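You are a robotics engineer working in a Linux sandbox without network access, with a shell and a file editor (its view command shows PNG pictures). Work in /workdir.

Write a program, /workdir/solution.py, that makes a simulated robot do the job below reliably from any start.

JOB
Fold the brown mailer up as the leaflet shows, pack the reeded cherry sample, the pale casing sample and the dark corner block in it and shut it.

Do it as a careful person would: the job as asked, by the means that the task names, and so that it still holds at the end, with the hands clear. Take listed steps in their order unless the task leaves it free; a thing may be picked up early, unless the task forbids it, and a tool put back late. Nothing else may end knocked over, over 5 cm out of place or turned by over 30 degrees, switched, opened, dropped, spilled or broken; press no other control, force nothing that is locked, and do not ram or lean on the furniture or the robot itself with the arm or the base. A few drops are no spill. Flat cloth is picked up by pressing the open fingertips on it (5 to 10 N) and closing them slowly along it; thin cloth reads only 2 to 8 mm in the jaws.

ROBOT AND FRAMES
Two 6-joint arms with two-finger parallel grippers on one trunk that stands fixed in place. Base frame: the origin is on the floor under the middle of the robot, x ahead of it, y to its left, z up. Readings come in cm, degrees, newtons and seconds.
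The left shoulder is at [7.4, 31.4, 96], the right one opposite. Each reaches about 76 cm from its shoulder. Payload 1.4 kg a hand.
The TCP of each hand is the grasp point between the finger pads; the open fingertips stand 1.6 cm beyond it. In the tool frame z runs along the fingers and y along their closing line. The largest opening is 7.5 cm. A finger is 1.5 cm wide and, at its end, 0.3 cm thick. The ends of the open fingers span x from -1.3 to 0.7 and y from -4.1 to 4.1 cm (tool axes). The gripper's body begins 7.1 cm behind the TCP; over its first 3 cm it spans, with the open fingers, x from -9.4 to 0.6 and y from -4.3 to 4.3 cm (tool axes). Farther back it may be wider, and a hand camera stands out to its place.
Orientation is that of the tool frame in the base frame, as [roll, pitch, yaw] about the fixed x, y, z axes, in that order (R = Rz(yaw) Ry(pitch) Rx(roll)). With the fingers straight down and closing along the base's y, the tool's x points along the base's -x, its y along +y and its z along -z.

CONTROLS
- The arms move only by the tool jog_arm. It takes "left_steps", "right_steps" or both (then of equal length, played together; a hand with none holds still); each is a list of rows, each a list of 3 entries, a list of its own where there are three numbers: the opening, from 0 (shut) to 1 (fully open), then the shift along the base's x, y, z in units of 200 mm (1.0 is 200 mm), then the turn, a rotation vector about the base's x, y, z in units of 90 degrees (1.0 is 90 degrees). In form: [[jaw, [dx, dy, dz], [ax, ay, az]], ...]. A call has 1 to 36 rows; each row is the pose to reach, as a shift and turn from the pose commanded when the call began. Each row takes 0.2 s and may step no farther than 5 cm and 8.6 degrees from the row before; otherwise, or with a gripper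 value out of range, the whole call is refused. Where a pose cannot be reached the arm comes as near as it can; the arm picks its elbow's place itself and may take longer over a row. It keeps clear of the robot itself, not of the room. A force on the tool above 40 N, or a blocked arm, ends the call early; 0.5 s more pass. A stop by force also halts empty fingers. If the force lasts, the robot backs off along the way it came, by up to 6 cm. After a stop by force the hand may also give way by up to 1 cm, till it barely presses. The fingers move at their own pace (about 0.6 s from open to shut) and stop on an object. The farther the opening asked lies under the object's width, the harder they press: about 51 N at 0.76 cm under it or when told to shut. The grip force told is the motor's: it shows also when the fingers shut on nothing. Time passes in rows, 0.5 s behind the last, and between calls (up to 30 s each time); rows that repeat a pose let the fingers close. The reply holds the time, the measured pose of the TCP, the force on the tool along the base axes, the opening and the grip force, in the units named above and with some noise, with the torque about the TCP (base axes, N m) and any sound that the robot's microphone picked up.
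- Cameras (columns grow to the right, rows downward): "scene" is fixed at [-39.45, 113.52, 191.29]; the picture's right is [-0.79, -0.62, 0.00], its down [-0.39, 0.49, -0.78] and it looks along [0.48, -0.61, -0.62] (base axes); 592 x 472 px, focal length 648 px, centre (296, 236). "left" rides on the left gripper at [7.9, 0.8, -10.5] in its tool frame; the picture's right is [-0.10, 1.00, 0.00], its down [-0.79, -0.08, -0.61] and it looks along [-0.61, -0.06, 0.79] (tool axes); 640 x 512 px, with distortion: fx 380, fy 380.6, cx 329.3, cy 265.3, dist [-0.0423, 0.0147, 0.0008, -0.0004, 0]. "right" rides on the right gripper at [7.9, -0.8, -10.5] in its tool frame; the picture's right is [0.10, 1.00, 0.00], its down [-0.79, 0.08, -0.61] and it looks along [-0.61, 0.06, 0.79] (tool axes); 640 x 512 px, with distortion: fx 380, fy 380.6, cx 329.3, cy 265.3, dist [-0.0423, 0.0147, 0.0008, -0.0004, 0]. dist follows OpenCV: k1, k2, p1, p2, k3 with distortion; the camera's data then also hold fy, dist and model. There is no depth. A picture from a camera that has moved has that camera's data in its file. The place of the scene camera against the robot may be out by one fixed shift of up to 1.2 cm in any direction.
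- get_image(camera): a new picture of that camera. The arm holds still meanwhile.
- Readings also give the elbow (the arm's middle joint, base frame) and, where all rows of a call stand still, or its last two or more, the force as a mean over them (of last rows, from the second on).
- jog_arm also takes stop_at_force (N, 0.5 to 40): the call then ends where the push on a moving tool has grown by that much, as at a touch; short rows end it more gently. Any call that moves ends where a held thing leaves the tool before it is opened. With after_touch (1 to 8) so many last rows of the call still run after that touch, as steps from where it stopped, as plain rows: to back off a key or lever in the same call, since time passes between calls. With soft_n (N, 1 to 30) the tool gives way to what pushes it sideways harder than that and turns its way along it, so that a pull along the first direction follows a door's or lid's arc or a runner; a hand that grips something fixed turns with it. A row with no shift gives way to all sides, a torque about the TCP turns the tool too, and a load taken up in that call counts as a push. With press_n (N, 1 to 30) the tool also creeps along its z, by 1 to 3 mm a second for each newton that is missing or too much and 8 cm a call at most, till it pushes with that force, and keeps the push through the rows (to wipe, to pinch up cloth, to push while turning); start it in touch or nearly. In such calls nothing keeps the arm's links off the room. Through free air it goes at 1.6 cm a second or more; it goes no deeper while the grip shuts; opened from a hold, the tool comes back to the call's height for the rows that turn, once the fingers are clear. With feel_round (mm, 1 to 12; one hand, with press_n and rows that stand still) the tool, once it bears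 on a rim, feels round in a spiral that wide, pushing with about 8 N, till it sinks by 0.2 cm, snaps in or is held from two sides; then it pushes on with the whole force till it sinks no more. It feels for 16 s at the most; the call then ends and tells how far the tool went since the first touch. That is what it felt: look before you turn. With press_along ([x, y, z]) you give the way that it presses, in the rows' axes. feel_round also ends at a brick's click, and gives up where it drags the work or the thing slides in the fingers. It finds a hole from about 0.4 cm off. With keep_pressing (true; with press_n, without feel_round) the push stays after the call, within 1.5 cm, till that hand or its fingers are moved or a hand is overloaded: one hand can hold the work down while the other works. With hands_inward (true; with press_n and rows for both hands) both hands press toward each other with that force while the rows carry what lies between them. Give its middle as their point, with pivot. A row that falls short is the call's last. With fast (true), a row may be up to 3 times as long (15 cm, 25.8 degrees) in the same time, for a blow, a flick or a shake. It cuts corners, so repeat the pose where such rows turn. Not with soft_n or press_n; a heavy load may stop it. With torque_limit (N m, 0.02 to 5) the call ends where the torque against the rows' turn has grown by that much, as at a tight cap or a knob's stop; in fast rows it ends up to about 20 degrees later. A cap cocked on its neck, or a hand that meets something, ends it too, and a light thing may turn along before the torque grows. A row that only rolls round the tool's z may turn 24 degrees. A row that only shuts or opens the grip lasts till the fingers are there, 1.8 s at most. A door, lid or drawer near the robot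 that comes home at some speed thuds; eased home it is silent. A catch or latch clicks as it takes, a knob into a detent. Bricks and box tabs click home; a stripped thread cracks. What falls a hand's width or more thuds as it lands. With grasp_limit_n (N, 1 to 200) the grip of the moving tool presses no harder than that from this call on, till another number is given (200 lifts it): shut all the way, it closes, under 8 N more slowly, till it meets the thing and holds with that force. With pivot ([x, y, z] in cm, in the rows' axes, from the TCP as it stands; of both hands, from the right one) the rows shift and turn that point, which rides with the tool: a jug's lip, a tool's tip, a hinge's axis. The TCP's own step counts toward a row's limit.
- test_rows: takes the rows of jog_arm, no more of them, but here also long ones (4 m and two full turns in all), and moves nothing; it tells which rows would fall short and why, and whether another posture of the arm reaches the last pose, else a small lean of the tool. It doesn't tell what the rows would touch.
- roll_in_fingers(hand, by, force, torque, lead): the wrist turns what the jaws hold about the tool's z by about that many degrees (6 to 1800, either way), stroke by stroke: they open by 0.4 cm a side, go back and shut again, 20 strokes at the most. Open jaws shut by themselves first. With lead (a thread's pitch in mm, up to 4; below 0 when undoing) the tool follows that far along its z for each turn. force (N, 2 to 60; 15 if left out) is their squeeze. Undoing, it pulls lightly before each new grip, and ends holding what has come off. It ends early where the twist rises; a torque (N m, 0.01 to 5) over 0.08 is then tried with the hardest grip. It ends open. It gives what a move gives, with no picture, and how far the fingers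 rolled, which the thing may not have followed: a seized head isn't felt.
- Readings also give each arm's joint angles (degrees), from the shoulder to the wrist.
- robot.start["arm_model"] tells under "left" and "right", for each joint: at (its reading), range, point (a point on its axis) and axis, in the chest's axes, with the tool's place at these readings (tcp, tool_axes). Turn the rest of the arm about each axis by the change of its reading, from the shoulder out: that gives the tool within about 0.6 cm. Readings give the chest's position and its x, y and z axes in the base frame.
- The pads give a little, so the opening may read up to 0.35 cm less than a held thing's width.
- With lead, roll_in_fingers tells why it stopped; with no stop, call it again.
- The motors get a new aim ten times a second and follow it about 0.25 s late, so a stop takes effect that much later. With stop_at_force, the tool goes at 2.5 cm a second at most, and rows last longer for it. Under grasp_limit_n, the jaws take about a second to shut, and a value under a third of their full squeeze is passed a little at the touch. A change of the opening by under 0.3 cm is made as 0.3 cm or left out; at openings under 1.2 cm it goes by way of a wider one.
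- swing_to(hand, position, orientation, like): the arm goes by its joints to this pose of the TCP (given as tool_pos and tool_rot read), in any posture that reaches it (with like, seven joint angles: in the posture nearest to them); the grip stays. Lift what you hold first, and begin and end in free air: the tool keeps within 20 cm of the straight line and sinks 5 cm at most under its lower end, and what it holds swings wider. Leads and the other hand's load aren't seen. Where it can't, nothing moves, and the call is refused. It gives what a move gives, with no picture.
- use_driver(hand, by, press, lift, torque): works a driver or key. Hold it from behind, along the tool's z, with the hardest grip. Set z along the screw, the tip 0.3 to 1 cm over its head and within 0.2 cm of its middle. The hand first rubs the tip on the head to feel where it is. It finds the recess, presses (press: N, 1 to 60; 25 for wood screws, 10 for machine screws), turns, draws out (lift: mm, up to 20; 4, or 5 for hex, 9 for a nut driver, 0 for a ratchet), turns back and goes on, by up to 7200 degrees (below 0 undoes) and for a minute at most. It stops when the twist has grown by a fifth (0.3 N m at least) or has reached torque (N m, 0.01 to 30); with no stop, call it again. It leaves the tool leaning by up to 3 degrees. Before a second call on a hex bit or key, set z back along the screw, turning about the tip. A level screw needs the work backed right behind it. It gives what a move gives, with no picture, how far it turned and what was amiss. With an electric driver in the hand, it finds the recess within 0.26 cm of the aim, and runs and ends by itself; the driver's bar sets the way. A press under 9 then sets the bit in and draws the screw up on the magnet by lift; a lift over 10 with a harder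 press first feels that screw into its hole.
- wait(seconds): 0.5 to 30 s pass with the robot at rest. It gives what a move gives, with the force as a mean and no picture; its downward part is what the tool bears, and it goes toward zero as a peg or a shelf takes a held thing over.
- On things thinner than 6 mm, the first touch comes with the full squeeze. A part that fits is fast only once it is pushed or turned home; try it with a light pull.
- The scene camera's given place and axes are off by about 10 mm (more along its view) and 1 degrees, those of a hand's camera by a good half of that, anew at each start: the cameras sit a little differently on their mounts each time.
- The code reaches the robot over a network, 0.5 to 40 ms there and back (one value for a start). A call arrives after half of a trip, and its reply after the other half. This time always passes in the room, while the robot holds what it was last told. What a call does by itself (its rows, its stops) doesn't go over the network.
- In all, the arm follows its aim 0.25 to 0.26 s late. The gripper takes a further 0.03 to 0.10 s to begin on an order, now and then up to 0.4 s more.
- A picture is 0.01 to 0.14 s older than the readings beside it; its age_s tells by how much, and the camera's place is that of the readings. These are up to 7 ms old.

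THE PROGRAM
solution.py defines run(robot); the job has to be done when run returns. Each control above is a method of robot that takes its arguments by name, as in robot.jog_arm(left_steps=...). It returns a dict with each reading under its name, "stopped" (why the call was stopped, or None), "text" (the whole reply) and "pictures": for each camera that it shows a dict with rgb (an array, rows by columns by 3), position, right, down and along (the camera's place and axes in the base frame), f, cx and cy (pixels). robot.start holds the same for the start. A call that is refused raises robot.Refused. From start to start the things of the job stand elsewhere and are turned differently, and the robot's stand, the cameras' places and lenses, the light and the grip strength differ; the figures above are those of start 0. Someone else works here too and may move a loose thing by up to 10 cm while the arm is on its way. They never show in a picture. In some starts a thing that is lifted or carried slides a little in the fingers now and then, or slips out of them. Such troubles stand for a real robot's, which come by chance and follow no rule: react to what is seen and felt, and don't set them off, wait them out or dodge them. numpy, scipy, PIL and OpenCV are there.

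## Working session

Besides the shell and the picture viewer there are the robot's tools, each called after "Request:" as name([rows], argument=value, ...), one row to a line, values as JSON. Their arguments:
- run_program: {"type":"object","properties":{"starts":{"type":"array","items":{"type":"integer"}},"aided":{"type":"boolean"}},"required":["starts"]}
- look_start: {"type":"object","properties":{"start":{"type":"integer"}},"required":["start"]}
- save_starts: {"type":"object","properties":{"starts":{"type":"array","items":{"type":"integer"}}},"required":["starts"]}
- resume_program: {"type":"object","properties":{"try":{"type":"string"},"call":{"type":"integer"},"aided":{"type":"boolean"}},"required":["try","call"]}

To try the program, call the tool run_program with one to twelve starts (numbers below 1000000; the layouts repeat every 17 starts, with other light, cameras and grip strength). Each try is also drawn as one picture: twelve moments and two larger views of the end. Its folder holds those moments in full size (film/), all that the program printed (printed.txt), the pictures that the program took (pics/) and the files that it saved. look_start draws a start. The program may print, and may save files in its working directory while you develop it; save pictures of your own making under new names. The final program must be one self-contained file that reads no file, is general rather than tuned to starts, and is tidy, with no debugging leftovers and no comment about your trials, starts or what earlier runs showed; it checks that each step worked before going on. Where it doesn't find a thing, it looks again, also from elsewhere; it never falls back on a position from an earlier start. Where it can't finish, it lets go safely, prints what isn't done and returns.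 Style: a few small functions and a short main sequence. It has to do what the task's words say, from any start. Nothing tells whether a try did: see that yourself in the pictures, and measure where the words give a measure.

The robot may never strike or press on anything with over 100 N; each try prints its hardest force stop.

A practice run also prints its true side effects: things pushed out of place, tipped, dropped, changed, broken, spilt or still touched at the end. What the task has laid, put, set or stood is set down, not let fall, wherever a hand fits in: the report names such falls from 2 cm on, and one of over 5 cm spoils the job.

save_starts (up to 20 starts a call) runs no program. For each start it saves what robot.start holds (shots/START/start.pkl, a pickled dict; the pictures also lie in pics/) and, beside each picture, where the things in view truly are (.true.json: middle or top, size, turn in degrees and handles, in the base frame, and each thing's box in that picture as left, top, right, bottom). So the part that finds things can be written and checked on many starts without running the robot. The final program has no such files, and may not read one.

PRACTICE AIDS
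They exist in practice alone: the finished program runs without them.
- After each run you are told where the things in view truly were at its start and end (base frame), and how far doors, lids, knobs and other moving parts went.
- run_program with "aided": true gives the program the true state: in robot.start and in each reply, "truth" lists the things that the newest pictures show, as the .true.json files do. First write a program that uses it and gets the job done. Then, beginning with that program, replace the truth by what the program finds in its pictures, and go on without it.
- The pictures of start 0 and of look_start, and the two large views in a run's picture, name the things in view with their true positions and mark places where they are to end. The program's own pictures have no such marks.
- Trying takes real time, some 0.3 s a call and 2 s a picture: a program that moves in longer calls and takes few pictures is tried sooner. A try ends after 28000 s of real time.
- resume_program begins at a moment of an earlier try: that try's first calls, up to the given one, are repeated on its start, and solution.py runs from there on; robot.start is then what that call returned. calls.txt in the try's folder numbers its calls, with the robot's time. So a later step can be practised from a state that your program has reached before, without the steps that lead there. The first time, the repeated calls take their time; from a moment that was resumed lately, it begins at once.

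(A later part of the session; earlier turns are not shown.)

```bash
cd /workdir; cat src/c_setup.py
```

```text
# ---------------------------------------------------------------- looking

FLAT_PLACE = flat_pose(40, -10)  # where the back wall is folded
STATION = flat_pose(43, 0, -90)  # where the box is finished
BLANK_MIDDLE = vec(0, 3, 0)
SEEN = .35  # the share of the silhouette that has to fit


def aloft(hand, out=38, away=28, lean=0):
    return Side(hand, flat_pose(0, 0, -90))([out, away, 23], tool(0, lean))


def pointing(hand, target, distance, tilt, lean, spin=0, gap=0):
    R = tool(tilt, lean, spin)
    return Side(hand, flat_pose(*target[:2], -90))(-distance * R[:, 2], R, gap=gap)


def outlooks(hand):
    """Poses from which a hand's camera covers its half of the table."""
    return [aloft(hand, 14, 27), aloft(hand, 28, 46, 8), aloft(hand, 46, 27)]


class Job(Rig):
    """The robot with what it knows of the things on the table."""

    def __init__(self, robot):
        super().__init__(robot)
        self.mailer, self.samples = Mailer(flat_pose(44, -8)), {}
        self.bare = None  # the free parts of the table
        self.picture = None  # the last one that showed the mailer
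        self.holder, self.grip = None, None  # the hand that holds the mailer in place, and its waypoint

    def side(self, hand):
        return Side(hand, self.mailer.T)

    def expect(self, folds, **changes):
        self.mailer = self.mailer.folded(folds, **changes)

    def hold(self, hand, *ways, **options):
        self.go(hand, *ways, **options)
        self.holder, self.grip = hand, ways[-1]

    def see(self, hand, *creases, guesses=({},)):
        """Measures the mailer's pose and the given creases, beginning from each of the guessed folds;
        looks again from elsewhere if need be."""
        arm = self.arms[hand]
        here = Way(arm.tip(arm.goal), ORIGIN, ORIGIN, arm.gap)
        for step in (None, [-2, 3 * SIGN[hand], 4], [0, 8 * SIGN[hand], 2]):
            if step:
                self.go(hand, here._replace(T=pose(step) @ here.T))
            picture = self.look(hand)
            mailer, share = max((picture.fit(self.mailer.folded(folds), creases) for folds in guesses),
                                key=lambda fit: fit[1])
            if share < .65:
                moved = picture.fit(picture.search(mailer._replace(T=self.mailer.T), 12, 36, 1.5), creases)
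                mailer, share = moved if moved[1] > share + .05 else (mailer, share)
            if share > SEEN:
                self.mailer, self.picture = mailer, picture
                return [mailer.folds[name] for name in creases]
        raise Trouble('the mailer is not to be seen where it should be')

    def note_samples(self, pictures):
        sightings = sorted((entry for picture in pictures for entry in picture.samples()),
                           key=lambda entry: -entry[0])
        found = {name: sample for _, name, sample in sightings}
        self.samples.update(found)
        return found


def let_go(job, hand):
    """Sets down the sample that a hand may hold, opens the hand and draws it back."""
    arm = job.arms[hand]
    T = arm.tip(arm.q)
    job.relax(hand)
    if arm.gap < 3.5 < arm.opening:
        T = pose(-T[2, 3] * Z) @ T
        job.go(hand, Way(T, ORIGIN, ORIGIN, arm.gap), step=.6)
    opened = Way(T, ORIGIN, ORIGIN, min(arm.opening + 2, FULL_GAP))
    job.go(hand, *[opened] * 3, opened._replace(T=T @ pose(-np.clip(20 - T[2, 3], 0, 10) * Z)), aloft(hand))


def retried(failure, tries=3):
    """Repeats a step till it tells that it has worked. After a hitch the working hands draw back first."""
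    def decorate(step):
        def repeated(job, *arguments):
            for _ in range(tries):
                try:
                    if result := step(job, *arguments):
                        return result
                except Hitch:
                    for hand in HANDS:
                        job.go(hand, job.grip) if hand == job.holder else let_go(job, hand)
            raise Trouble(failure.format(*arguments))
        return repeated
    return decorate


# The doubt in an arm's joint zeros, its camera's place and turn on the hand, and its shoulder's place.
ERROR_SPREAD = vec(.7, .7, .7, 4, 1.5, 2, .4, .4, .6, .6, .6, .6, 1.5, .5, .5)
Shot = namedtuple('Shot', 'arm q picture edges')


def fingertips_in(picture, arm):
    """Pairs of a fingertip's place on the hand and its pixel."""
    tips = [vec(.54, y, -.08) for y in ([0] if arm.opening < .1 else vec(-1, 1) * (arm.opening / 2 + .2))]
    pixels = [picture.fingertip(picture.pixels(tip, arm.mount @ twist(arm.errors[6:12]))) for tip in tips]
    return [(tip, pixel) for tip, pixel in zip(tips, pixels) if pixel is not None]


def fit_errors(job, shots, tips):
    """Fits both arms' errors and the blank's pose to the shots; tells whether they all agree."""
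    def misses(v):
        errors, blank = dict(zip(HANDS, v[3:].reshape(2, -1))), flat_pose(*v[:3])
        edges = [((apply(picture.T @ inv(arm.camera(q, errors[arm.hand])) @ blank, RIM_PLACE[numbers]) - seen)
                  * outward).sum(1) for arm, q, picture, (numbers, seen, outward, _) in shots]
        pixels = [picture.pixels(tip, arm.mount @ twist(errors[arm.hand][6:12])) - pixel
                  for arm, picture, (tip, pixel) in tips]
        return edges, np.r_[np.ravel(pixels) / 3, v[3:] / np.tile(ERROR_SPREAD, 2) / 2]

    def weighted(v):
        edges, others = misses(v)
        return np.r_[np.concatenate(edges), others]

    T = job.mailer.T
    v = least_squares(weighted, np.r_[T[:2, 3], bearing(T[:, 0]), np.zeros(30)], ftol=1e-4).x
    if max(np.median(abs(edges)) for edges in misses(v)[0]) > .4:
        return False
    job.mailer = Mailer(flat_pose(*v[:3]))
    for hand, errors in zip(HANDS, v[3:].reshape(2, -1)):
        job.arms[hand].errors = errors
    return True


@retried('the pictures of the blank do not agree')
def calibrate(job, views):
    """Learns the errors of arms and cameras from pictures of the flat blank, and gives these."""
    shots, tips, taken = [], [], []
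    for hand, arm in job.arms.items():
        for way in filter(arm.reaches, views(hand, apply(job.mailer.T, BLANK_MIDDLE))):
            job.go(hand, way, way, step=4)
            picture = job.look(hand)
            taken.append((arm, arm.q, picture))
            tips += [(arm, picture, tip) for tip in fingertips_in(picture, arm)]
            mailer, share = picture.fit(picture.search(job.mailer, 12, 18, 2), (), range(6), (3, 2, 1, .5, .3))
            edges = picture.edges(mailer, .3)
            if share > SEEN and len(edges[0]) > 50:
                shots.append(Shot(arm, arm.q, picture, edges))
        job.go(hand, aloft(hand), step=4)
    enough = all(sum(shot.arm is arm for shot in shots) > 1 for arm in job.arms.values())
    if not (enough and fit_errors(job, shots, tips)):
        return find_blank(job)
    for arm, q, picture in taken:
        picture.T = arm.camera(q)
    return [picture for _, _, picture in taken]


def wide_views(hand, middle):
    target = np.clip(middle[0], 36, 48), SIGN[hand] * np.clip(SIGN[hand] * middle[1], -12, 20)
    return [pointing(hand, target, 20, 20, 5, gap=FULL_GAP), pointing(hand, target, 17, 40, 12),
            pointing(hand, target, 19, 25, 0, -45), *outlooks(hand)]


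def close_views(hand, middle):
    target = middle + [4, 6 * SIGN[hand], 0]
    return [pointing(hand, target, *view) for view in (
        (16, 5, 5, 45, FULL_GAP), (15, 5, 32, 0, FULL_GAP), (13, 45, 30), (15, 50, 5), (17, 20, 5, -50),
        (16, 45, 0, -85))]


def find_blank(job):
    for out, away in (14, 30), (26, 40):
        job.move({hand: [aloft(hand, out, away)] for hand in HANDS}, step=4)
        fits = [picture.fit(picture.search(Mailer(flat_pose(44, -8)), 28, 180, 2), (), range(6), (3, 2, 1, .5))
                for picture in map(job.look, HANDS)]
        mailer, share = max(fits, key=lambda fit: fit[1])
        if share > SEEN:
            job.mailer = Mailer(flat_pose(*mailer.T[:2, 3], bearing(mailer.T[:, 0])))
            return job.move({hand: [aloft(hand)] for hand in HANDS}, step=4)
    raise Trouble('the flat mailer was not found')


def survey(job):
    """Finds the blank, the samples and the free parts of the table."""
    find_blank(job)
    pictures = calibrate(job, wide_views)
    job.bare = sum(picture.bare(grid(1, 0)) for picture in pictures) > sum(
        picture.at(picture.light, grid(1, 0)) > .4 for picture in pictures) / 2
    job.note_samples(pictures)
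    for name in KINDS:
        if name not in job.samples:
            find_sample(job, name)


# ---------------------------------------------------------------- handling the samples

PACKING_LEAN = 25  # clears both the upright lid and the front wall


def nearer_hand(place):
    return 'left' if place[1] > 0 else 'right'


def poke(hand, place, z, push=ORIGIN, gap=0):
    """The fingertips at a place, the hand leaning back as far as the reach demands."""
    reach = place[:2] - shoulder(hand)
    lean = np.clip((norm(reach) - 42) * 2, 0, 40)
    return Way(pose([*place[:2], z], rot(Z, bearing(reach) - 90) @ tool(0, lean)), ORIGIN, push, gap)


def find_sample(job, name):
    """Looks for a sample where it was last seen, then all over the table."""
    def view_of(place):
        hand = nearer_hand(place)
        return hand, poke(hand, place - unit(place - shoulder(hand)) * 4, 14, gap=FULL_GAP)

    hands = HANDS[::SIGN[nearer_hand(job.samples[name].place)]] if name in job.samples else HANDS
    views = [(hand, way._replace(gap=gap)) for gap in (0, FULL_GAP) for hand in hands for way in outlooks(hand)]
    views[:0] = [view_of(job.samples[name].place)] if name in job.samples else []
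    for hand, way in views:
        job.move({hand: [way], OTHER[hand]: [aloft(OTHER[hand])]}, step=4)
        if name in job.note_samples([job.look(hand)]):
            return
    raise Trouble(f'the {name} was not found')


def around(sample, lean):
    """Makes waypoints for the fingers on the two long sides of a sample."""
    R = rot(Z, sample.heading - 90)
    return lambda z, gap, down=0: Way(pose([*sample.place - .35 * R[:2, 1], z], R @ tool(0, lean)),
                                      vec(.54, 0, 0), -down * Z, gap)


def ways_to_hold(job, name, sample, leans):
    """Those of the leans at which a hand can hold the sample, each with the hand's heading."""
    hand, kind = nearer_hand(sample.place), KINDS[name]
    radial = bearing(sample.place - shoulder(hand))
    offsets = wrap(sample.heading - radial + np.arange(0, 360, 90 if kind.length == kind.width else 180))
    for lean in leans:
        for offset in sorted(offsets[abs(offsets) < 105], key=abs):
            held = Sample(sample.place, radial + offset)
            at = around(held, lean)
            camera_clear = lean == 0 or apply(at(0, 0).T, [9.5, 0, -12])[0] > 20.5
            if camera_clear and all(job.arms[hand].reaches(at(z, 0)) for z in (0, 8)):
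                yield held, lean


def pull_closer(job, hand, place):
    """Hooks two fingertips behind a sample that lies too far off, and draws it in."""
    def at(distance, z, down=0):
        return poke(hand, shoulder(hand) + distance * unit(reach), z, -down * Z, 3)

    reach = place - shoulder(hand)
    behind, nearer = min(norm(reach) + 7, 65), max(norm(reach) - 10, 46)
    job.go(hand, at(behind, 6), at(behind, 3), within=.3)
    job.go(hand, at(behind, 0, 1), at(behind, 0, 1), at(nearer, 0, 1), step=.8)
    job.go(hand, at(nearer + 1.5, 1), at(nearer + 1.5, 10))


def grips(job, hand, name):
    return abs(job.arms[hand].opening - KINDS[name].width) < .6


def pick_up(job, name, leans):
    """Takes a sample and lifts it a little; gives the hand and its lean, or None after a miss."""
    hand = nearer_hand(job.samples[name].place)
    held, lean = next(ways_to_hold(job, name, job.samples[name], leans), (None, None))
    if not held:
        return pull_closer(job, hand, job.samples[name].place)
    above = around(held, lean)(0, FULL_GAP)
    job.relax()
    job.go(hand, above._replace(T=above.T @ pose(-10 * Z)), within=.3)
    job.note_samples([job.look(hand)])
    sample = job.samples[name]
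    if norm(sample.place - held.place) > 2.5:
        return None
    at = around(Sample(sample.place, held.heading + np.clip(wrap(sample.heading - held.heading, 90), -8, 8)), lean)
    job.go(hand, at(3.5, FULL_GAP), within=.25)
    job.go(hand, at(.4, FULL_GAP), step=1, within=.25)
    job.go(hand, at(0, FULL_GAP, 1), *[at(-.1, gap, 2) for gap in (7, 6, 5, 4, 3, 3, 3)])
    if not grips(job, hand, name):
        return job.go(hand, *[at(.5, FULL_GAP)] * 3, at(10, FULL_GAP))
    job.go(hand, at(3.5, 3))
    return hand, lean


def footprint(name, sample, margin=0):
    half = vec(KINDS[name].length, KINDS[name].width) / 2 + margin
    return sample.place + vec(*itertools.product((-1, 0, 1), repeat=2)) * half @ rot(Z, -sample.heading)[:2, :2]


def in_the_way(job, points):
    """Whether the blank or the hands will sweep over one of these points."""
    path = np.linspace(apply(job.mailer.T, BLANK_MIDDLE), apply(FLAT_PLACE, BLANK_MIDDLE), 6)[:, :2]
    x, y = points.T
    return bool((norm(points[:, None] - path, axis=2) < 27).any()
                or ((x < 55.5) & (-42 < y) & (y < 26) | (x < 52) & (abs(y) < 42)).any())


def parking_place(job, name, hand, lean):
    """A free place on the table, out of the way if possible, from which the sample can be packed."""
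    cells = grid(1, 0)[..., :2]
    others = [sample.place for other, sample in job.samples.items() if other != name]
    own = norm(cells - job.samples[name].place, axis=2) < 5
    free = cv2.morphologyEx((job.bare | own).astype(np.uint8), cv2.MORPH_CLOSE, np.ones((5, 5)))
    spots = [Sample(place, np.clip(bearing(place - shoulder(hand)), -10, 10)) for place in cells[free > 0]
             if nearer_hand(place) == hand and norm(place - shoulder(hand)) < (47 + lean / 2)
             and all(norm((place - other) / [10, 8]) > 1 for other in others)]
    for spot in sorted(spots, key=lambda spot: (in_the_way(job, footprint(name, spot, .8)),
                                                norm(spot.place - vec(46, 46 * SIGN[hand])))):
        if (map_coordinates(free, (footprint(name, spot, 1.2) - cells[0, 0]).T[::-1], order=0).all()
                and all(any(ways_to_hold(job, name, spot, [each])) for each in (lean, PACKING_LEAN))):
            return spot
    raise Trouble(f'there is no room to put the {name} aside')


def ready_to_pack(job, name):
    return any(ways_to_hold(job, name, job.samples[name], [PACKING_LEAN]))


@retried('the {} could not be put aside', 10)
def put_aside(job, name):
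    """Moves a sample to where it is out of the way and easy to take."""
    find_sample(job, name)
    if ready_to_pack(job, name) and not in_the_way(job, footprint(name, job.samples[name])):
        return True
    if taken := pick_up(job, name, (PACKING_LEAN, 12, 36, 0)):
        hand, lean = taken
        job.samples[name] = parking_place(job, name, hand, lean)
        at = around(job.samples[name], lean)
        job.go(hand, at(3.5, 3), within=.3)
        job.go(hand, at(0, 3, 2), step=.6)
        job.go(hand, *[at(.3, 6.5)] * 3, at(8, 6.5))
    return False


# ---------------------------------------------------------------- sliding the blank

DRAG_SPOTS = vec([18, 0, 0], [-18, 0, 0], [0, -9, 0], [0, 25, 0], [12, -8.8, 0], [-12, -8.8, 0],
                 [11, 18.5, 0], [-11, 18.5, 0], [12, 8.8, 0], [-12, 8.8, 0])
DRAG_FORCE = 5


def drag_tracks(job, shift, turn):
    """Two fingertips' tracks, as far apart as can be, for this move of the blank."""
    T = job.mailer.T
    middle = apply(T, BLANK_MIDDLE)
    table_edge = np.percentile(grid(1, 0)[0, job.bare[job.bare.any(1)].argmax(1), 0], 10)
    for part in 1, .6, .3:
        tracks = np.stack([apply(pose(shift * t) @ hinged(middle, Z, turn * t) @ T, DRAG_SPOTS)
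                           for t in np.linspace(0, part, 14)], 1)
        usable = [[track for track in tracks if track[:, 0].min() > max(table_edge + 2, 25)
                   and norm(track[:, :2] - shoulder(hand), axis=1).max() < 58] for hand in HANDS]
        spread, pair = max((((a - b)[:, 1].min(), (a, b)) for a, b in itertools.product(*usable)),
                           key=lambda entry: entry[0], default=(0, None))
        if spread > 19:
            return dict(zip(HANDS, pair))
    raise Trouble('the hands do not reach the blank')


@retried('the blank could not be slid into place', 16)
def slide_blank(job):
    """Slides the flat blank under two fingertips toward where the folding begins."""
    middle, press = apply(job.mailer.T, BLANK_MIDDLE), -DRAG_FORCE * Z
    job.move({hand: [pointing(hand, [42, np.clip(middle[1], -12, 4) + 8 * SIGN[hand]], 18, 22, 8)]
              for hand in HANDS}, step=4)
    job.see(nearer_hand(middle))
    shift = apply(FLAT_PLACE, BLANK_MIDDLE) - apply(job.mailer.T, BLANK_MIDDLE)
    turn = -bearing(job.mailer.T[:, 0])
    if abs(turn) < 4 and norm(shift) < 1.5:
        job.move({hand: [aloft(hand)] for hand in HANDS}, step=4)
        return True
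    tracks = drag_tracks(job, shift, np.clip(turn * 1.1, -45, 45)).items()
    job.move({hand: [poke(hand, track[0], 6), poke(hand, track[0], 1.5)] for hand, track in tracks}, step=3)
    job.move({hand: [poke(hand, track[0], 0, press)] for hand, track in tracks}, step=.5)
    job.move({hand: [poke(hand, b, 0, press + DRAG_FORCE / 2 * unit(b - a)) for a, b in zip(track, track[1:])]
              for hand, track in tracks}, step=4)
    job.move({hand: [poke(hand, track[-1], 0, press), poke(hand, track[-1], 1.2), poke(hand, track[-1], 6)]
              for hand, track in tracks})
    (a, b), (c, d) = (track[[0, -1]] for _, track in tracks)
    turned = hinged((a + c) / 2, Z, .85 * wrap(bearing(b - d) - bearing(a - c)))
    job.expect({}, T=pose((b + d - a - c) / 2) @ turned @ job.mailer.T)
    return False


def make_room(job):
    for name in sorted(KINDS, key=lambda name: job.samples[name].place[0]):
        put_aside(job, name)
    slide_blank(job)
    calibrate(job, close_views)
```

```bash
cd /workdir; cat src/d_fold.py
```

```text
# ---------------------------------------------------------------- the back and front walls

HALF_DEPTH = 5.65  # from the base's middle to the creases of these walls
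SET_TIME = 9  # how long a crease is held so that it keeps its fold


def across(angle):
    """The way a panel's edge moves while it is raised through this angle."""
    return spoke(angle + 90)


def pinches_card(job, hand):
    return .1 < job.arms[hand].opening < .5


def lift_edge(job):
    """Raises the front wall's edge by friction with one finger and slips the other finger under it."""
    side, arm, gap, half = job.side('right'), job.arms['right'], 6.75, 3.5

    def at(out, z, tilt=0, lean=-5, yaw=7, inward=0, down=0):
        return side([11.95 + out, half - 2, z], tool(tilt, lean, 90, yaw), vec(-inward, 0, -down), gap,
                    vec(.54, half, 0))

    def arc(z, *slant, inward=7):
        return at(np.sqrt(17.6 ** 2 - z * z) - 17.6, z, *slant, inward=inward)

    job.relax('right')
    job.go('right', at(4, 10), at(2.5, 5), at(1, 1))
    job.go('right', at(1, -.4, down=.5), step=.3)
    floor = side.local(arm.place())[2] - .25
    job.go('right', *[at(0, floor, inward=force, down=.5) for force in (4, 8, 8)], step=.2)
    job.go('right', at(0, floor, inward=7, down=.5), at(0, .7, inward=7), step=.15)
    job.go('right', arc(1.5), arc(2.24, 12, 12), arc(3.2, 29, 21, 5), arc(3.2, 29, 21, -8, inward=2.8), step=.3, turn=4)
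    picture = job.look('right')
    flat, raised = (picture.fit(job.mailer.folded({'back': angle}, root='back'), ('back', 'front'), (), (.7, .4))[1]
                    for angle in (0, 10))
    if flat > raised:
        job.go('right', at(1, 6, 10, 10))
        return False
    point = vec(.54, -half, -2.2)
    place = side.local(apply(arm.tip(arm.goal), point))
    job.go('right', side(place + .5 * Z, tool(29, 21, 90, -13), gap=gap, point=point),
           side(place + Z, tool(22, 33, 90, -10), gap=gap, point=point), turn=5)
    job.go('right', side([9.45, -2, 2.6], tool(55), gap=5.25, point=pad(5.25)), step=.5, turn=5)
    return True


def pinch_base(job):
    """With a finger under the front wall, reaches in over it and pinches the base."""
    side, crease = job.side('right'), vec(-HALF_DEPTH, -4, .15)
    job.go('right', *[side(crease + 17.6 * spoke(angle) + (4 - angle / 6) * Y, tool(54, angle - 10), gap=5.25,
                           point=pad(5.25) - 2.4 * Z) for angle in (18, 26, 34)])
    job.go('right', *[side(crease + 10.3 * spoke(33), tool(56, 24), gap=gap, point=pad(gap))
                      for gap in (5.25, 3.75, 3, 2.25, 1.5, .75, .3, 0, 0, 0)], step=1)
    return pinches_card(job, 'right')


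@retried('the blank could not be lifted', 6)
def get_under_blank(job):
    job.go('right', pointing('right', job.mailer.T[:3, 3] - 9 * Y, 18, 15, 5, gap=FULL_GAP))
    job.see('right')
    return any(lift_edge(job) for _ in range(2)) and pinch_base(job)


def take_base(job):
    """The left hand holds the blank down till the right one has its base between the fingers."""
    def holding(out, z, down=0, tilt=55):
        return job.side('left')([out, 0, z], tool(tilt), -down * Z)

    job.relax()
    job.go('left', holding(12, 8), holding(8.5, 1.2))
    job.hold('left', holding(8.5, .1, 2), holding(8.5, .1, 14), step=.4)
    get_under_blank(job)
    job.go('left', holding(8.5, .3), holding(12, 3.5), holding(32, 10, tilt=30), aloft('left'))
    job.holder = None


def at_crease(hand, y):
    """A hand's side of the back crease, once the blank has been slid to bring that to y."""
    return Side(hand, flat_pose(FLAT_PLACE[0, 3], y))


def on_base(y, angle, push=ORIGIN, gap=0, radius=10.3):
    return at_crease('right', y)(vec(0, -4, .15) + radius * spoke(angle), tool(90 - angle, 24), push, gap)


def flip_base(job, y):
    """Turns the base over against the table, which folds the back crease as far as the ears allow."""
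    def at(crease, angle, down=0):
        way = on_base(crease, angle, -down * Z)
        return way._replace(T=way.T @ pose(4.93 * Z), point=4.93 * Z)

    job.go('right', at(-24, 33), *[at(-24, angle, 3) for angle in range(40, 131, 5)], at(-24, 135, 5))
    job.wait(6)
    job.go('right', *[at(-24, angle, 2) for angle in range(130, 69, -10)], at(-20, 70), at(y, 70),
           *[at(y, angle, 1) for angle in (60, 45, 35, 25)], within=.2)


def overfold_back(job, y):
    """A left fingertip folds the back wall far enough that it will stand upright."""
    side, crease, base = at_crease('left', y), vec(0, -3.5, .15), 25

    def at(wall, force=0):
        return side(crease + 5.2 * spoke(wall - base) - .2 * across(wall - base),
                    tool(np.interp(wall, [80, 150], [60, 45]), 20), force * across(wall - base))

    def beside(out, z, tilt):
        return side(crease + [out, 0, z], tool(tilt, 20))

    job.relax('left')
    job.go('left', beside(24, 8, 50), beside(12, 3.5, 60), at(70), within=.3)
    for walls in (80, 90, 100), (110, 120, 130), (138, 145), (151, 156), (160,):
        stages = [(wall, np.interp(wall, [70, 130, 158], [0, 10, 16])) for wall in walls]
        job.move({'left': [at(*stage) for stage in stages],
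                  'right': [on_base(y, base, .3 * force * across(base) - [.7 * force * sin(wall - base), 0, 2])
                            for wall, force in stages]}, step=.5, within=.3, tries=2)
    job.wait(12)
    job.relax()
    job.move({'left': [at(140, 7), at(120, 4), at(100), at(80), beside(14, 4, 60), beside(28, 9, 40), aloft('left')],
              'right': [on_base(y, base, vec(-inward, 0, -1)) for inward in (5, 3, 0)]})


def fold_back_wall(job):
    y = 2
    take_base(job)
    flip_base(job, y)
    overfold_back(job, y)
    if not pinches_card(job, 'right'):
        raise Trouble('the blank slipped out of the fingers')
    job.go('right', *[on_base(y, angle, -Z) for angle in (40, 55, 70, 86)], within=.2)
    job.relax()
    job.go('right', *[on_base(y, 86, gap=gap) for gap in (2.2, 5.2, 5.2)], on_base(y, 86, gap=5.2, radius=22),
           aloft('right'))
    job.mailer = Mailer(flat_pose(FLAT_PLACE[0, 3], y - HALF_DEPTH), {'back': 78}, 'back')


def on_front_wall(job, back, front=0, radius=3.2, gap=0, down=0):
    """The left fingers on both faces of the front wall, while the back wall lies on the table."""
    place = vec(HALF_DEPTH, -5, .15) + 11.3 * spoke(180 - back) + radius * spoke(180 - back - front)
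    return job.side('left')(place, tool(back + front - 90, 24), -down * Z, gap)


@retried('the front wall could not be pinched')
def take_front_wall(job):
    job.relax()
    job.go('left', pointing('left', apply(job.mailer.T, [2, 9, 0]), 26, 30, 12))
    back, _ = job.see('left', 'back', 'front')
    job.go('left', on_front_wall(job, back, 0, 13, 6), on_front_wall(job, back, gap=6), within=.2)
    job.go('left', *[on_front_wall(job, back, gap=gap) for gap in (4.5, 3, 1.5, .75, 0, 0, 0)])
    return pinches_card(job, 'left') or let_go(job, 'left')


def fold_front_wall(job):
    """The left hand pinches the front wall, lays the base down and turns the box to face the robot."""
    take_front_wall(job)
    job.go('left', on_front_wall(job, min(job.mailer.folds['back'], 70)),
           *[on_front_wall(job, 60 * (1 - t), 90 * t) for t in np.linspace(0, 1, 6)],
           on_front_wall(job, 0, 90, down=2), step=1.5, turn=4)
    way, T = on_front_wall(job, 0, 90, down=1), job.mailer.T
    job.go('left', *[way._replace(T=blend(T, STATION, t) @ inv(T) @ way.T) for t in np.linspace(.1, 1, 10)], turn=5)
    job.mailer = Mailer(STATION, {'back': 82, 'front': 90})
    job.hold('left', job.side('left')([5, -HALF_DEPTH, 3.35], tool(24, 0, -90), -4 * Z))
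    if not pinches_card(job, 'left'):
        raise Trouble('the front wall slipped out of the fingers')


# ---------------------------------------------------------------- the side walls

def overlook(job, hand, *creases, **options):
    """Looks at the box from the hand's side and measures it."""
    job.relax(hand)
    job.go(hand, job.side(hand)([22.5, -7, 18], tool(35, 11)), step=3)
    return job.see(hand, *creases, **options)


def fold_of(job, hand, flap, expected, wall='back'):
    """Looks at the box and gives the fold of a flap."""
    job.expect({flap: expected})
    overlook(job, hand, wall)
    job.expect({flap: job.picture.scan(job.mailer, flap)})
    return job.mailer.folds[flap]


def rocked(job, hand, angle):
    """The holding hand's waypoint that lifts the working hand's end of the box off the table."""
    edge = job.side(OTHER[hand]).frame @ pose(9.8 * X)
    return job.grip._replace(T=edge @ pose(R=rot(Y, angle)) @ inv(edge) @ job.grip.T, push=ORIGIN)


@retried('the {} {} ear does not stay folded')
def fold_ear(job, hand, wall):
    """A fingertip swings the ear of the 'back' or 'front' wall inward, far enough that it stays."""
    side, end = job.side(hand), 1 if wall == 'back' else -1

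    def at(angle, radius=4, z=None, force=0):
        if wall == 'back':
            slope, slant = 87, (45, np.interp(angle, [0, 45, 85], [10, 25, 45]))
            z = z or np.interp(angle, [30, 90], [3, 1.6])
        else:
            slope, slant, z = 90, (np.interp(angle, [45, 110], [15, 40]), 25 - max(0, angle) / 14.5), z or 3
        inside = radius * sin(angle) - .6 * cos(angle)
        return side([9.5 + radius * cos(angle) + .5 * sin(angle),
                     end * (HALF_DEPTH + z * cos(slope) - inside * sin(slope)), z * sin(slope) + inside * cos(slope)],
                    tool(*slant), -force * vec(sin(angle), end * cos(angle), 0))

    job.go(hand, *([at(0, 14, 12), at(-20, 7, 4), at(-28)] if wall == 'back' else [at(-30, 5, 11), at(-32)]), within=.3)
    for angles in range(0, 76, 15), (90, 105), (120, 136):
        job.go(hand, *[at(angle, force=min(2, angle / 30)) for angle in angles], step=1, within=.3)
    job.wait(SET_TIME)
    job.relax(hand)
    job.go(hand, at(110), at(90), at(70), at(60, 5, 10))
    return fold_of(job, hand, f'{hand} {wall} ear', 82) > 64


def swing_up(job, hand, start, arc):
    """Rocks the box, slips a fingertip under its side flap and takes that up along the arc."""
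    side = job.side(hand)
    job.move({OTHER[hand]: [rocked(job, hand, 8)],
              hand: [side([start[0], 0, 10], tool(45, 25)), side([start[0], 0, start[2]], tool(56, 25))]}, within=.3)
    job.go(hand, side([start[1], 0, start[2]], tool(56, 25)), step=1)
    job.move({OTHER[hand]: [rocked(job, hand, 8), rocked(job, hand, 4), job.grip], hand: arc}, step=1)


@retried('the top of the {} wall does not stay folded')
def crease_top(job, hand):
    """Pre-folds the narrow top of the side wall while the front ear still holds the outer wall down."""
    side = job.side(hand)

    def arc(angle, force=0):
        return side(vec(16.12, 0, .15) + 4.5 * spoke(angle) - .35 * across(angle),
                    tool(55 - max(0, angle - 110) * .4, 25), force * across(angle))

    swing_up(job, hand, (27, 20.5, 1.2), [arc(angle) for angle in (20, 35, 50)])
    for angles in (70, 90, 110), (125, 140, 152):
        job.go(hand, *[arc(angle, 3) for angle in angles], step=1, within=.3)
    job.wait(SET_TIME)
    job.relax(hand)
    job.go(hand, arc(130), arc(100), arc(80), side([22, 0, 10], tool(35, 25)))
    return fold_of(job, hand, f'{hand} top', 85) > 58


@retried('the back wall does not stay upright')
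def straighten_back(job, hand):
    """Nudges the back wall upright from behind, by its wing."""
    side, R = job.side(hand), tool(55, 5)
    job.go(hand, side([19, 6, 14], R), side([18, 11.5, 13.5], R), side([10.5, 11, 12.5], R), side([10.5, 8, 12.5], R))
    job.go(hand, side([10.5, 4.8, 12.5], R, -1.5 * Y), step=.6, within=.3)
    job.relax(hand)
    job.go(hand, side([10.5, 7, 12.5], R), step=.4)
    job.go(hand, side([10.5, 10, 12.5], R), side([19, 10, 14], R))
    return overlook(job, hand, 'back')[0] > 83


@retried('the {} outer wall does not stay up')
def raise_outer_wall(job, hand):
    side = job.side(hand)

    def arc(angle, force=0):
        return side(vec(9.83, 0, .15) + 4.6 * spoke(angle) - .35 * across(angle), tool(58, 25), force * across(angle))

    swing_up(job, hand, (21.5, 14.8, 1), [arc(angle) for angle in (20, 32, 45)])
    job.go(hand, *[arc(angle, angle / 15) for angle in (55, 65, 75, 83, 90)], step=.5, within=.3)
    job.wait(7)
    job.relax(hand)
    job.go(hand, arc(70), arc(45), side([17, 0, 4], tool(58, 25)), side([21, 0, 9], tool(50, 25)))
    return fold_of(job, hand, f'{hand} outer', 48) > 30


def lock_inner_wall(job, hand):
    """One finger backs the outer wall while the other folds the inner wall down till its tabs click home."""
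    side = job.side(hand)

    def at(place, tilt, gap, push=ORIGIN):
        return side(place + .3 * Y, tool(tilt, 28), push, gap, pad(gap))

    def outer(angle, radius, tilt, force=0):
        return at(vec(9.83, 0, .15) + radius * spoke(angle) - .15 * across(angle), tilt,
                  (6.4 - radius) / sin(tilt + angle - 90), force * (across(angle) - spoke(angle)))

    def inner(angle, radius, tilt):
        x, _, z = vec(9.13, 0, 6.44) - radius * spoke(angle) + .15 * across(angle)
        gap = (10 - x) / cos(tilt)
        return at(vec(10, 0, z - gap * sin(tilt)), tilt, gap, -2 * cos(angle) * Z)

    clicks = job.clicks
    job.go(hand, at(vec(21, 0, 8), 58, 6), at(vec(19, 0, 6), 58, 6), at(vec(16, 0, 4.4), 58, 6), within=.3)
    job.go(hand, outer(50, 4.5, 58), step=.5)
    job.go(hand, outer(60, 4.4, 50, 1), outer(70, 4.3, 42, 2), outer(80, 4.1, 33, 2), outer(90, 3.95, 24, 3),
           step=.4, turn=4, within=.3, tries=2)
    job.go(hand, inner(15, 4.7, 12), inner(30, 4.9, 4), inner(45, 5, 0), inner(60, 5.3, 0),
           step=.4, turn=4, within=.3, tries=2)
    for gaps in (3.2, 2.8, 2.4, 2, 1.6, 1.2, .7), (1.2, .7), (1.2, .7):
        job.go(hand, *[at(vec(10, 0, 1.6), 0, gap) for gap in (*gaps, 0, 0, 0)], step=.4, turn=4)
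        job.wait(3)
        job.go(hand, *[at(vec(10.3, 0, 1.6), 0, 2)] * 4)
        if job.clicks >= clicks + 2:
            return job.expect({f'{hand} {name}': 90 for name in ('outer', 'top', 'inner', 'back ear', 'front ear')})
    raise Trouble(f'the {hand} inner wall did not lock')


def fold_side(job, hand):
    overlook(job, hand, 'back', 'front')
    fold_ear(job, hand, 'back')
    crease_top(job, hand)
    fold_ear(job, hand, 'front')
    if job.mailer.folds['back'] < 86:
        straighten_back(job, hand)
    raise_outer_wall(job, hand)
    lock_inner_wall(job, hand)


def astride(side, gap=0, z=2.8, down=0):
    """The fingers on both faces of a finished side wall."""
    return side([9.5, .3, z], tool(0, 28), -down * Z, gap)


def fold_right_side(job):
    fold_side(job, 'right')
    side, held = job.side('right'), job.grip._replace(push=ORIGIN, gap=3.75)
    job.relax()
    job.hold('right', *[astride(side, gap) for gap in (2.2, .8, 0, 0)], astride(side, down=4))
    job.go('left', held, held, held, held._replace(T=pose([0, 5, 10]) @ held.T))


def fold_left_side(job):
    fold_side(job, 'left')
    job.relax()
    job.move({side.hand: [*[astride(side, 2.6)] * 3, astride(side, 2.6, 12), side([24, -6, 22], tool(10, 10))]
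              for side in map(job.side, HANDS)})
    job.holder = None
    job.expect({'back': 90, 'front': 90})
```

```bash
cd /workdir; cat src/e_pack.py; cat dev/drv.py dev/sol_drive.py dev/ed.py dev/lg.py dev/dry2.py
```

```text
# ---------------------------------------------------------------- packing

def place_in_box(job, hand, name):
    """Sets the held sample down in the box and pushes it along into its slot."""
    side, slot, loose = job.side(hand), -SIGN[hand] * KINDS[name].slot, KINDS[name].width + .6
    out, swing = np.clip(slot, -3.8, 3.8), -np.sign(slot)

    def at(x, z, gap=3, tilt=0, down=0, away=0):
        return side([x, away, z], tool(tilt, PACKING_LEAN), -down * Z, gap, vec(.54, 0, 0))

    job.go(hand, at(24, 3.5, away=-2), at(19, 10, away=-2))
    if not grips(job, hand, name):
        return False
    job.go(hand, at(out, 10), at(out, 8), within=.25)
    job.go(hand, at(out, 3), step=1, within=.2)
    job.go(hand, at(out, .3, down=2), step=.5)
    held = grips(job, hand, name)
    job.go(hand, *[at(out, .8, loose)] * 3, at(slot - .3 * swing, 1.1, loose, 15 * swing), step=.5, turn=3, within=.2)
    job.go(hand, at(out, 8, loose, 10 * swing), at(out, 13, loose), at(14, 15, loose, 15, away=-4))
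    return held


def lies_in_box(job, hand, name):
    job.relax(hand)
    job.go(hand, job.side(hand)([9, -4, 17], tool(20, 5)))
    job.see(hand, 'lid')
    kind = KINDS[name]
    spots = vec(*itertools.product(kind.slot + vec(-1, 0, 1), (0, 1, 2), [1.2]))
    hue = np.median(job.picture.at(job.picture.hue, apply(job.mailer.T, spots)))
    job.go(hand, aloft(hand))
    return (hue - 1.05) * np.sign(kind.hue - 1) > .15


@retried('the {} could not be packed', 6)
def pack(job, name):
    find_sample(job, name)
    if not ready_to_pack(job, name):
        put_aside(job, name)
    if not (taken := pick_up(job, name, [PACKING_LEAN])):
        return False
    set_down = place_in_box(job, taken[0], name)
    return lies_in_box(job, taken[0], name) or set_down


def pack_samples(job):
    overlook(job, 'left', 'lid')
    for name in KINDS:
        pack(job, name)


# ---------------------------------------------------------------- the lid

SLANT_IN = tool(45, 0, -90)  # reaches in from the side, with the fingers closing across the lid


def lid_end(lid, tuck=0):
    """The frame on the tuck flap's crease, with z along the flap, at these folds."""
    return pose([0, HALF_DEPTH, 6.47], rot(X, lid)) @ pose([0, 0, 10.96], rot(X, tuck))


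def on_lid(side, back=0, gap=0, down=0):
    """The fingers on both faces of the upright lid, or drawn back from there."""
    return side(vec(3.5, HALF_DEPTH, 15.4) + back * spoke(45), SLANT_IN, -down * Z, gap)


def beside_lid(side):
    return side([20, 3, 25], tool(40, 5, -70), gap=5.2)


@retried('the lid could not be pinched')
def take_lid(job, hand):
    overlook(job, hand, 'lid')
    side = job.side(hand)
    job.go(hand, beside_lid(side), on_lid(side, 11, 5.2), within=.3)
    job.go(hand, on_lid(side, 0, 5.2), within=.2)
    job.hold(hand, *[on_lid(side, 0, gap) for gap in (3.75, 2.25, 1.1, 0, 0, 0)], on_lid(side, down=3))
    return pinches_card(job, hand) or leave_lid(job, side)


def leave_lid(job, side):
    job.holder = None
    job.go(side.hand, on_lid(side), *[on_lid(side, 0, 4.5)] * 3, on_lid(side, 11, 4.5), beside_lid(side))


@retried('the {} wing does not stay folded')
def fold_wing(job, hand):
    """A fingertip swings the lid's wing inward, far enough that it springs back to a right angle."""
    side = job.side(hand)

    def at(angle, radius=4.4, z=13, force=0):
        return side([8.7 + radius * cos(angle) + .5 * sin(angle), HALF_DEPTH - radius * sin(angle) + .6 * cos(angle), z],
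                    tool(np.interp(angle, [90, 150], [50, 55]), np.interp(angle, [0, 60, 150], [5, 15, 40])),
                    -force * vec(sin(angle), cos(angle), 0))

    job.go(hand, at(0, 14, 16), at(-15, 10), at(-25), within=.3)
    for angles in range(0, 76, 15), (90, 105, 120), (135, 146):
        job.go(hand, *[at(angle, force=angle / 60) for angle in angles], step=1, within=.3, tries=2)
    job.wait(SET_TIME)
    job.relax(hand)
    job.go(hand, at(130, force=1), at(110), at(90), at(70), at(50, 10))
    return fold_of(job, hand, f'{hand} wing', 86, 'lid') > 70


def fold_wings(job):
    for hand, holder in ('right', 'left'), ('left', 'right'):
        take_lid(job, holder)
        overlook(job, hand, 'lid')
        fold_wing(job, hand)
        job.expect({}, T=STATION)
        job.go(holder, on_lid(job.side(holder)), step=.5, within=.2)
        leave_lid(job, job.side(holder))


def behind_box(side, off):
    return side([7, 6.35 + off, 5], tool(50, -3))


def back_up_box(job):
    """Sets a left fingertip behind the back wall, so that the box neither slides nor tips."""
    overlook(job, 'left', 'lid')
    side = job.side('left')
    job.go('left', side([20, 8, 14], tool(45)), side([13, 8.5, 9], tool(50, -3)), behind_box(side, 1.5), within=.3)
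    job.hold('left', behind_box(side, .1), step=.5, within=.15)


@retried('the tuck flap does not stay folded')
def crease_tuck(job):
    """The right hand pinches the tuck flap and pre-folds it."""
    def at(angle, back=0, gap=0, down=0):
        T = lid_end(np.interp(angle, [60, 107], [-1, -18]), angle)
        return side(apply(T, vec(3.5, 0, 3) + back * spoke(45)), T[:3, :3] @ SLANT_IN, -down * Z, gap)

    _, start = overlook(job, 'right', 'lid', 'tuck')
    side = job.side('right')
    job.go('right', beside_lid(side), at(start, 7, 5.2), within=.3)
    job.go('right', at(start, 0, 5.2), within=.2)
    job.go('right', *[at(start, 0, gap) for gap in (3.75, 2.25, 1.1, 0, 0, 0)])
    for angles in np.linspace(start, 60, 5)[1:], (75, 90), (100, 107):
        job.go('right', *[at(angle, down=2) for angle in angles], step=1, turn=5, within=.3, tries=2)
    job.wait(SET_TIME)
    job.relax('right')
    job.go('right', at(100), at(85), at(70), *[at(65, 0, 3)] * 3, at(65, 7, 3), step=1.5, turn=5)
    job.go('right', before_lid(side))
    return overlook(job, 'right', 'lid', 'tuck', guesses=[{'tuck': angle} for angle in (57, 30, 0)])[1] > 40


def before_lid(side):
    return side([19, -2, 25], tool(35, 15, -50), gap=6)


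def turned(lean):
    return rot(X, lean) @ tool(42, 0, -90)


def steer_tuck(job, start):
    """The open fingers hold the tuck flap folded against the lid and swing it in behind the front wall."""
    side = job.side('right')

    def at(lid, tuck, gap=None, off=.2, force=0):
        place = apply(lid_end(lid, tuck), [2, off, 3.6])
        lean = min(np.interp(lid, [0, 68], [-6, 44]) + (110 - tuck) / 3, 44)
        gap = gap or (.2 - apply(inv(lid_end(lid)), place)[1]) / cos(lid - lean)
        return side(place, turned(lean), lid_end(lid)[:3, :3] @ [0, -force, (57 - tuck) / 20], gap, -pad(gap, -.5))

    job.go('right', before_lid(side), side([11, 1, 24], tool(35, 10, -90), gap=6))
    job.go('right', at(start, 57, 6, 3), at(start, 57, 6, 1.2), within=.3)
    job.go('right', *[at(start + tuck / 20 - 3, tuck, 6) for tuck in (60, 75, 90, 102, 108)], step=.6, within=.25)
    job.go('right', *[at(start + 3, 108)] * 3)
    for lids in (10, 20), (30, 40), (52,), (60,), (68,):
        if lids[0] > start:
            job.go('right', *[at(lid, 110, force=1 + lid / 40) for lid in lids], step=.5, turn=3, within=.2)


@retried('the lid does not stay shut')
def shut_lid(job):
    """Brings the tuck flap in and presses the lid down; with its flaps inside it stays there."""
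    side, start = job.side('right'), max(job.mailer.folds['lid'], 0)

    def on_top(lid, gap=6, down=0, off=.2):
        return side(apply(lid_end(lid), [2, off, -2.46]), turned(15), -down * Z, gap, pad(gap, .5))

    if start < 66:
        steer_tuck(job, start)
    else:
        job.go('right', before_lid(side), on_top(70, 4.5, off=5))
    job.go('right', on_top(70, 4.5, 3), on_top(72, down=3), step=.4, turn=3, within=.3)
    job.go('right', on_top(80, down=6), on_top(90, down=10), step=.4, within=.2, tries=2)
    job.wait(8)
    job.relax('right')
    job.go('right', on_top(88, down=3), on_top(80), on_top(80, off=6))
    guesses = [{'lid': lid, 'tuck': 90 if lid > 66 else 60} for lid in (90, 78, 55, 35, 10)]
    return overlook(job, 'right', 'lid', guesses=guesses)[0] > 86


def close_box(job):
    back_up_box(job)
    crease_tuck(job)
    shut_lid(job)
    side = job.side('left')
    job.go('left', behind_box(side, 1.5), side([13, 8.5, 9], tool(50, -3)), side([20, 8, 14], tool(45)))
    job.move({hand: [aloft(hand)] for hand in HANDS})


# ---------------------------------------------------------------- the job

STEPS = {
    'find the things': survey,
    'make room for folding': make_room,
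    'fold the back wall': fold_back_wall,
    'fold the front wall': fold_front_wall,
    'fold and lock the right wall': fold_right_side,
    'fold and lock the left wall': fold_left_side,
    'pack the samples': pack_samples,
    "fold the lid's wings": fold_wings,
    'shut the lid': close_box,
}


def run(robot):
    job = Job(robot)
    for number, step in enumerate(STEPS.values()):
        try:
            step(job)
        except Exception as trouble:
            for hand in HANDS:
                with contextlib.suppress(Trouble):
                    let_go(job, hand)
            return print(f'Gave up: {trouble}. Not done: {", ".join(list(STEPS)[number:])}.')
    print('The mailer is folded, packed and shut.')
"""dev wrapper: runs steps of dev/main.py, logs truth against estimates, writes checkpoints"""
import sys,pickle,time,traceback,os,re
sys.path.insert(0,'/workdir/dev')
import main as M
from main import *
np.set_printoptions(precision=1,suppress=True,linewidth=250)
class Spy:
    def __init__(s,robot,n=0,truth=None):
        s.r=robot;s.n=n;s.truth=truth or {};s.fresh={};s.log=[];s.Refused=robot.Refused;s.start=robot.start;s.t=0;s.f=open('log.txt','w');s.job=None;s.take('start',{},robot.start)
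    def say(s,*a): print(f'#{s.n} t{s.t:.0f}',*a,file=s.f,flush=True)
    def take(s,name,kw,r):
        s.t=r.get('t',s.t);s.last=r
        if 'truth' in r: s.fresh={t['name'].replace('brown mailer ',''):t for t in r['truth']};s.truth.update(s.fresh)
        if r.get('heard'): s.say('HEARD',r['heard'])
        if r.get('stopped'): s.say('STOPPED',r['stopped'])
        s.log.append(dict(n=s.n,name=name,kw=kw,r={k:v for k,v in r.items() if k not in('pictures','arm_model')},goal={h:(a.tip(a.goal),a.point,a.push,a.errors) for h,a in s.job.arms.items()} if s.job else None))
        if name=='get_image':
            c=kw['camera'];d=r['pictures'][c];a=s.job.arms.get(c);s.log[-1].update(data={k:v for k,v in d.items() if k!='rgb'})
            if a and c+'_tool_pos' in r: a.read(r)
            s.log[-1]['T']=a.camera(a.q) if a else camera_pose(d)
    def __getattr__(s,name):
        def call(**kw):
            s.n+=1
            try: r=getattr(s.r,name)(**kw)
            except s.r.Refused as e: s.say('REFUSED',e);raise
            s.take(name,kw,r);return r
        return call
    def angles(s): return ' '.join(f"{''.join(w[0] for w in k.split())}={t['now']:.0f}" for k,t in sorted(s.fresh.items()) if 'now' in t and abs(t['now'])>1.5)
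    def where(s):
        t=s.fresh.get('brown mailer');return f"box{t['centre']} y{t['yaw']:.0f} t{t['tilt']}" if t else 'box?'
def estimate(m):
    F=m.frames()[0];return f"est{F[:3,3]} y{bearing(F[:,0]):.1f} "+' '.join(f"{''.join(w[0] for w in k.split())}={v:.0f}" for k,v in m.folds.items())
def drive(robot,steps,resume=None,patch=None):
    t0=time.time()
    if resume:
        job,n,truth=pickle.load(open(f'/workdir/runs/{resume}.pkl','rb'));spy=job.robot=Spy(robot,n,truth)
    else: spy=Spy(robot);job=Job(spy)
    spy.job=job;shares=[];fits=[]
    def hook(owner,name,after):
        f=getattr(owner,name)
        def g(*a,**k):
            try: r=f(*a,**k)
            except Trouble as e: spy.say('  trouble in',name,e);raise
            after(a,r);return r
        setattr(owner,name,g)
    def fitted(a,r): shares.append(round(r[1],2));fits.append((spy.n,a[0].T,a[1],a[2:],r))
    hook(Picture,'fit',fitted)
    def seen(a,r): spy.say('see',a[1],a[2:],(np.array(shares)*100).round(),'\n     ',estimate(job.mailer),'\n     ',spy.where(),spy.angles());shares.clear()
    hook(Job,'see',seen)
    hook(Picture,'scan',lambda a,r:spy.say('scan',a[2],r))
    hook(M,'let_go',lambda a,r:spy.say('let_go',a[1]))
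    hook(Rig,'move',lambda a,r:0)
    def cal(a,r):
        spy.say('cal',r,np.array(shares)*100,'tips',len(a[2]),estimate(job.mailer),spy.where());shares.clear()
        for h,arm in job.arms.items(): spy.say('   ',h,arm.errors)
    hook(M,'fit_errors',cal)
    def noted(a,r): spy.say('samples',[f"{n.split()[0]} {s.place} e{s.place-spy.truth[n]['centre'][:2]} {wrap(s.heading-spy.truth[n]['yaw']-90,90):.0f}" if n in spy.truth else n for n,s in r.items()])
    hook(Job,'note_samples',noted)
    for n in('pick_up','parking_place','pull_closer'): hook(M,n,lambda a,r,n=n:spy.say(n,a[1],r))
    for n in getattr(M,'TRACE',TRACE):
        if hasattr(M,n): hook(M,n,lambda a,r,n=n:spy.say('done',n,r if isinstance(r,(bool,float,np.bool_)) else '',[round(x.opening,2) for x in job.arms.values()]))
    if patch: patch(job,spy)
    try:
        for name,f in steps:
            f(job);spy.say('STEP',name,f'real {time.time()-t0:.0f}');print(name,spy.n,end='; ')
            job.robot=None;pickle.dump((job,spy.n,spy.truth),open(name+'.pkl','wb'));job.robot=spy
    except Exception as e:
        print('FAIL',spy.n,repr(e)[:300]);spy.say(traceback.format_exc())
    print(f'real {time.time()-t0:.0f} sim {spy.t:.0f}');pickle.dump((spy.log,fits),open('log.pkl','wb'))
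TRACE='lift_edge pinch_base flip_base overfold_back straighten_back lock_inner_wall place_in_box lies_in_box take_lid crease_tuck shut_lid'.split()
def steps(first=None,last=None):
    S=[(n,getattr(M,n)) for n in 'survey make_room fold_back_wall fold_front_wall fold_right_side fold_left_side pack_samples fold_wings close_box'.split()];N=[n for n,_ in S]
    return S[N.index(first) if first else 0:N.index(last)+1 if last else None]
import sys; sys.path.insert(0,'/workdir/dev')
from drv import *
def run(robot): drive(robot,steps())
class F:
    def __init__(s,name):
        import glob;s.p=glob.glob(f'/workdir/src/{name}*.py')[0];s.s=open(s.p).read()
    def rep(s,a,b,cnt=1):
        assert s.s.count(a)==cnt,(a,s.s.count(a));s.s=s.s.replace(a,b);return s
    def between(s,a,b,new):
        i=s.s.index(a);j=s.s.index(b,i) if b else len(s.s);s.s=s.s[:i]+new+s.s[j:];return s
    def save(s):
        open(s.p,'w').write(s.s);import runpy;runpy.run_path('/workdir/dev/build.py')
"""lg.py RUN:START [lo hi]: compact log; for 'see' shows est/true of measured creases and pose error"""
import sys,re,glob
r=sys.argv[1].split(':');d=sorted(glob.glob('/workdir/runs/%03d_start%s'%(int(r[0]),r[1])))[0]
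lo,hi=map(int,sys.argv[2:4]) if len(sys.argv)>3 else (0,9999)
L=open(d+'/log.txt').read().split('\n');i=0
while i<len(L):
    l=L[i];i+=1;m=re.match(r'#(\d+) t\d+ (.*)',l)
    if not m:
        if re.match(r'  File|main|\w*Error',l) and lo<=n<=hi: print(l.replace('File "/workdir/dev/','')[:120])
        continue
    n=int(m.group(1));t=m.group(2)
    if t.startswith('see'):
        e,b=L[i],L[i+1];i+=2
        if not lo<=n<=hi: continue
        names=[''.join(w[0] for w in k.split()) for k in re.findall(r"'([^']+)'",t)]
        E=dict(re.findall(r'(\w+)=(-?\d+)',e));B=dict(re.findall(r'(\w+)=(-?\d+)',b))
        al={'b':'bw','f':'fw','t':'tf','rt':'rwt','lt':'lwt','ro':'row','lo':'low','rw':'rlw','lw':'llw','ri':'riw','li':'liw'}
        pe=re.search(r'est\[(.*?)\] y(\S+)',e);pb=re.search(r'box\[(.*?)\] y(\S+) t(\S+)',b)
        sh=re.search(r'\[([\d. ]+)\]',t).group(1).replace('.','').split()
        print(n,t.split()[1][0],'/'.join(sh),','.join(pe.group(1).split()[:2]),pe.group(2),('| '+pb.group(1).replace(' ','')+' '+pb.group(2)+' t'+pb.group(3)) if pb else '|',' '.join(f"{k}={E.get(k)}/{B.get(al.get(k,k),'-')}" for k in names),'|',' '.join(f'{k}={v}' for k,v in B.items() if k not in [al.get(x,x) for x in names] and not 86<int(v)<97))
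    elif lo<=n<=hi and not t.startswith(('    ','samples')) or ('-s' in sys.argv and lo<=n<=hi): print(n,t.replace('np.float64','').replace('array','')[:150])
"""reach check of the new code against a mock that follows commands; vision is bypassed"""
import sys,os,pickle;sys.path.insert(0,'/workdir/dev');os.chdir('/workdir/tmp')
import main as M
from main import *
np.set_printoptions(precision=1,suppress=True,linewidth=250)
class Mock:
    class Refused(Exception): pass
    def __init__(s):
        s.start=pickle.load(open('/workdir/shots/16/start.pkl','rb'));A={h:Arm(h,s.start) for h in HANDS};s.T={h:A[h].reading for h in HANDS};s.q={h:A[h].q for h in HANDS};s.t=0;s.n=0
    def rep(s):
        r=dict(text='',stopped=None,heard='click, click');s.n+=1
        for h in HANDS:
            r[h+'_tool_pos']=s.T[h][:3,3]+74*Z;r[h+'_tool_rot']=Rotation.from_matrix(s.T[h][:3,:3]).as_euler('xyz',True);r[h+'_joint angles']=np.insert(s.q[h],2,0);r[h+'_opening']=.2
        return r
    def jog_arm(s,**k):
        for h in HANDS:
            c=s.T[h]
            for j,d,w in k.get(h+'_steps',[]):
                s.T[h]=pose(c[:3,3]+vec(*d)*20,Rotation.from_rotvec(vec(*w)*90,degrees=True).as_matrix()@c[:3,:3]);s.q[h]=inverse(h,s.T[h]@TIP,s.q[h],ORIGIN,JOINT_RANGE)[0]
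        s.t+=.2*len(next(iter(k.values())))+.5;return s.rep()
    def wait(s,seconds): s.t+=seconds;return s.rep()
plan=Arm.plan
def planned(a,ways,*r):
    q=a.goal
    for w in ways:
        q,m=a.solve(w.T,w.point,q)
        if m>.15 or q[2]<33: print('  near',[f.name for f in __import__('traceback').extract_stack()[-6:-2] if f.name not in('go','move','<dictcomp>')],a.hand,round(m,2),w.T[:3,3],q.round())
    return plan(a,ways,*r)
Arm.plan=planned
def see(s,h,*c,guesses=({},)):
    s.expect({**{n:s.mailer.folds.get(n,0) for n in c},**guesses[0]});s.picture=P();return [s.mailer.folds.get(n,0)+(4 if n=='back' else 0) for n in c]
Job.see=see
class P:
    hue=0
    def fit(s,m,*a): return m,m.folds['back']
    def scan(s,m,c): return m.folds[c]
    def at(s,*a): return 1
Job.look=lambda s,c:P();Job.note_samples=lambda s,p:s.samples;M.grips=lambda *a:True
r=Mock();job=Job(r);job.mailer=Mailer(FLAT_PLACE);job.samples=dict(zip(KINDS,[Sample(vec(57,29),0),Sample(vec(61,20),-10),Sample(vec(46,-46),-10)]))
job.move({h:[aloft(h)] for h in HANDS})
print([[job.arms[h].reaches(w) for w in close_views(h,apply(FLAT_PLACE,BLANK_MIDDLE))+outlooks(h)] for h in HANDS])
for f in sys.argv[1:] or 'fold_back_wall fold_front_wall fold_right_side fold_left_side pack_samples fold_wings close_box'.split():
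    getattr(M,f)(job);print(f,r.n,round(r.t))
```

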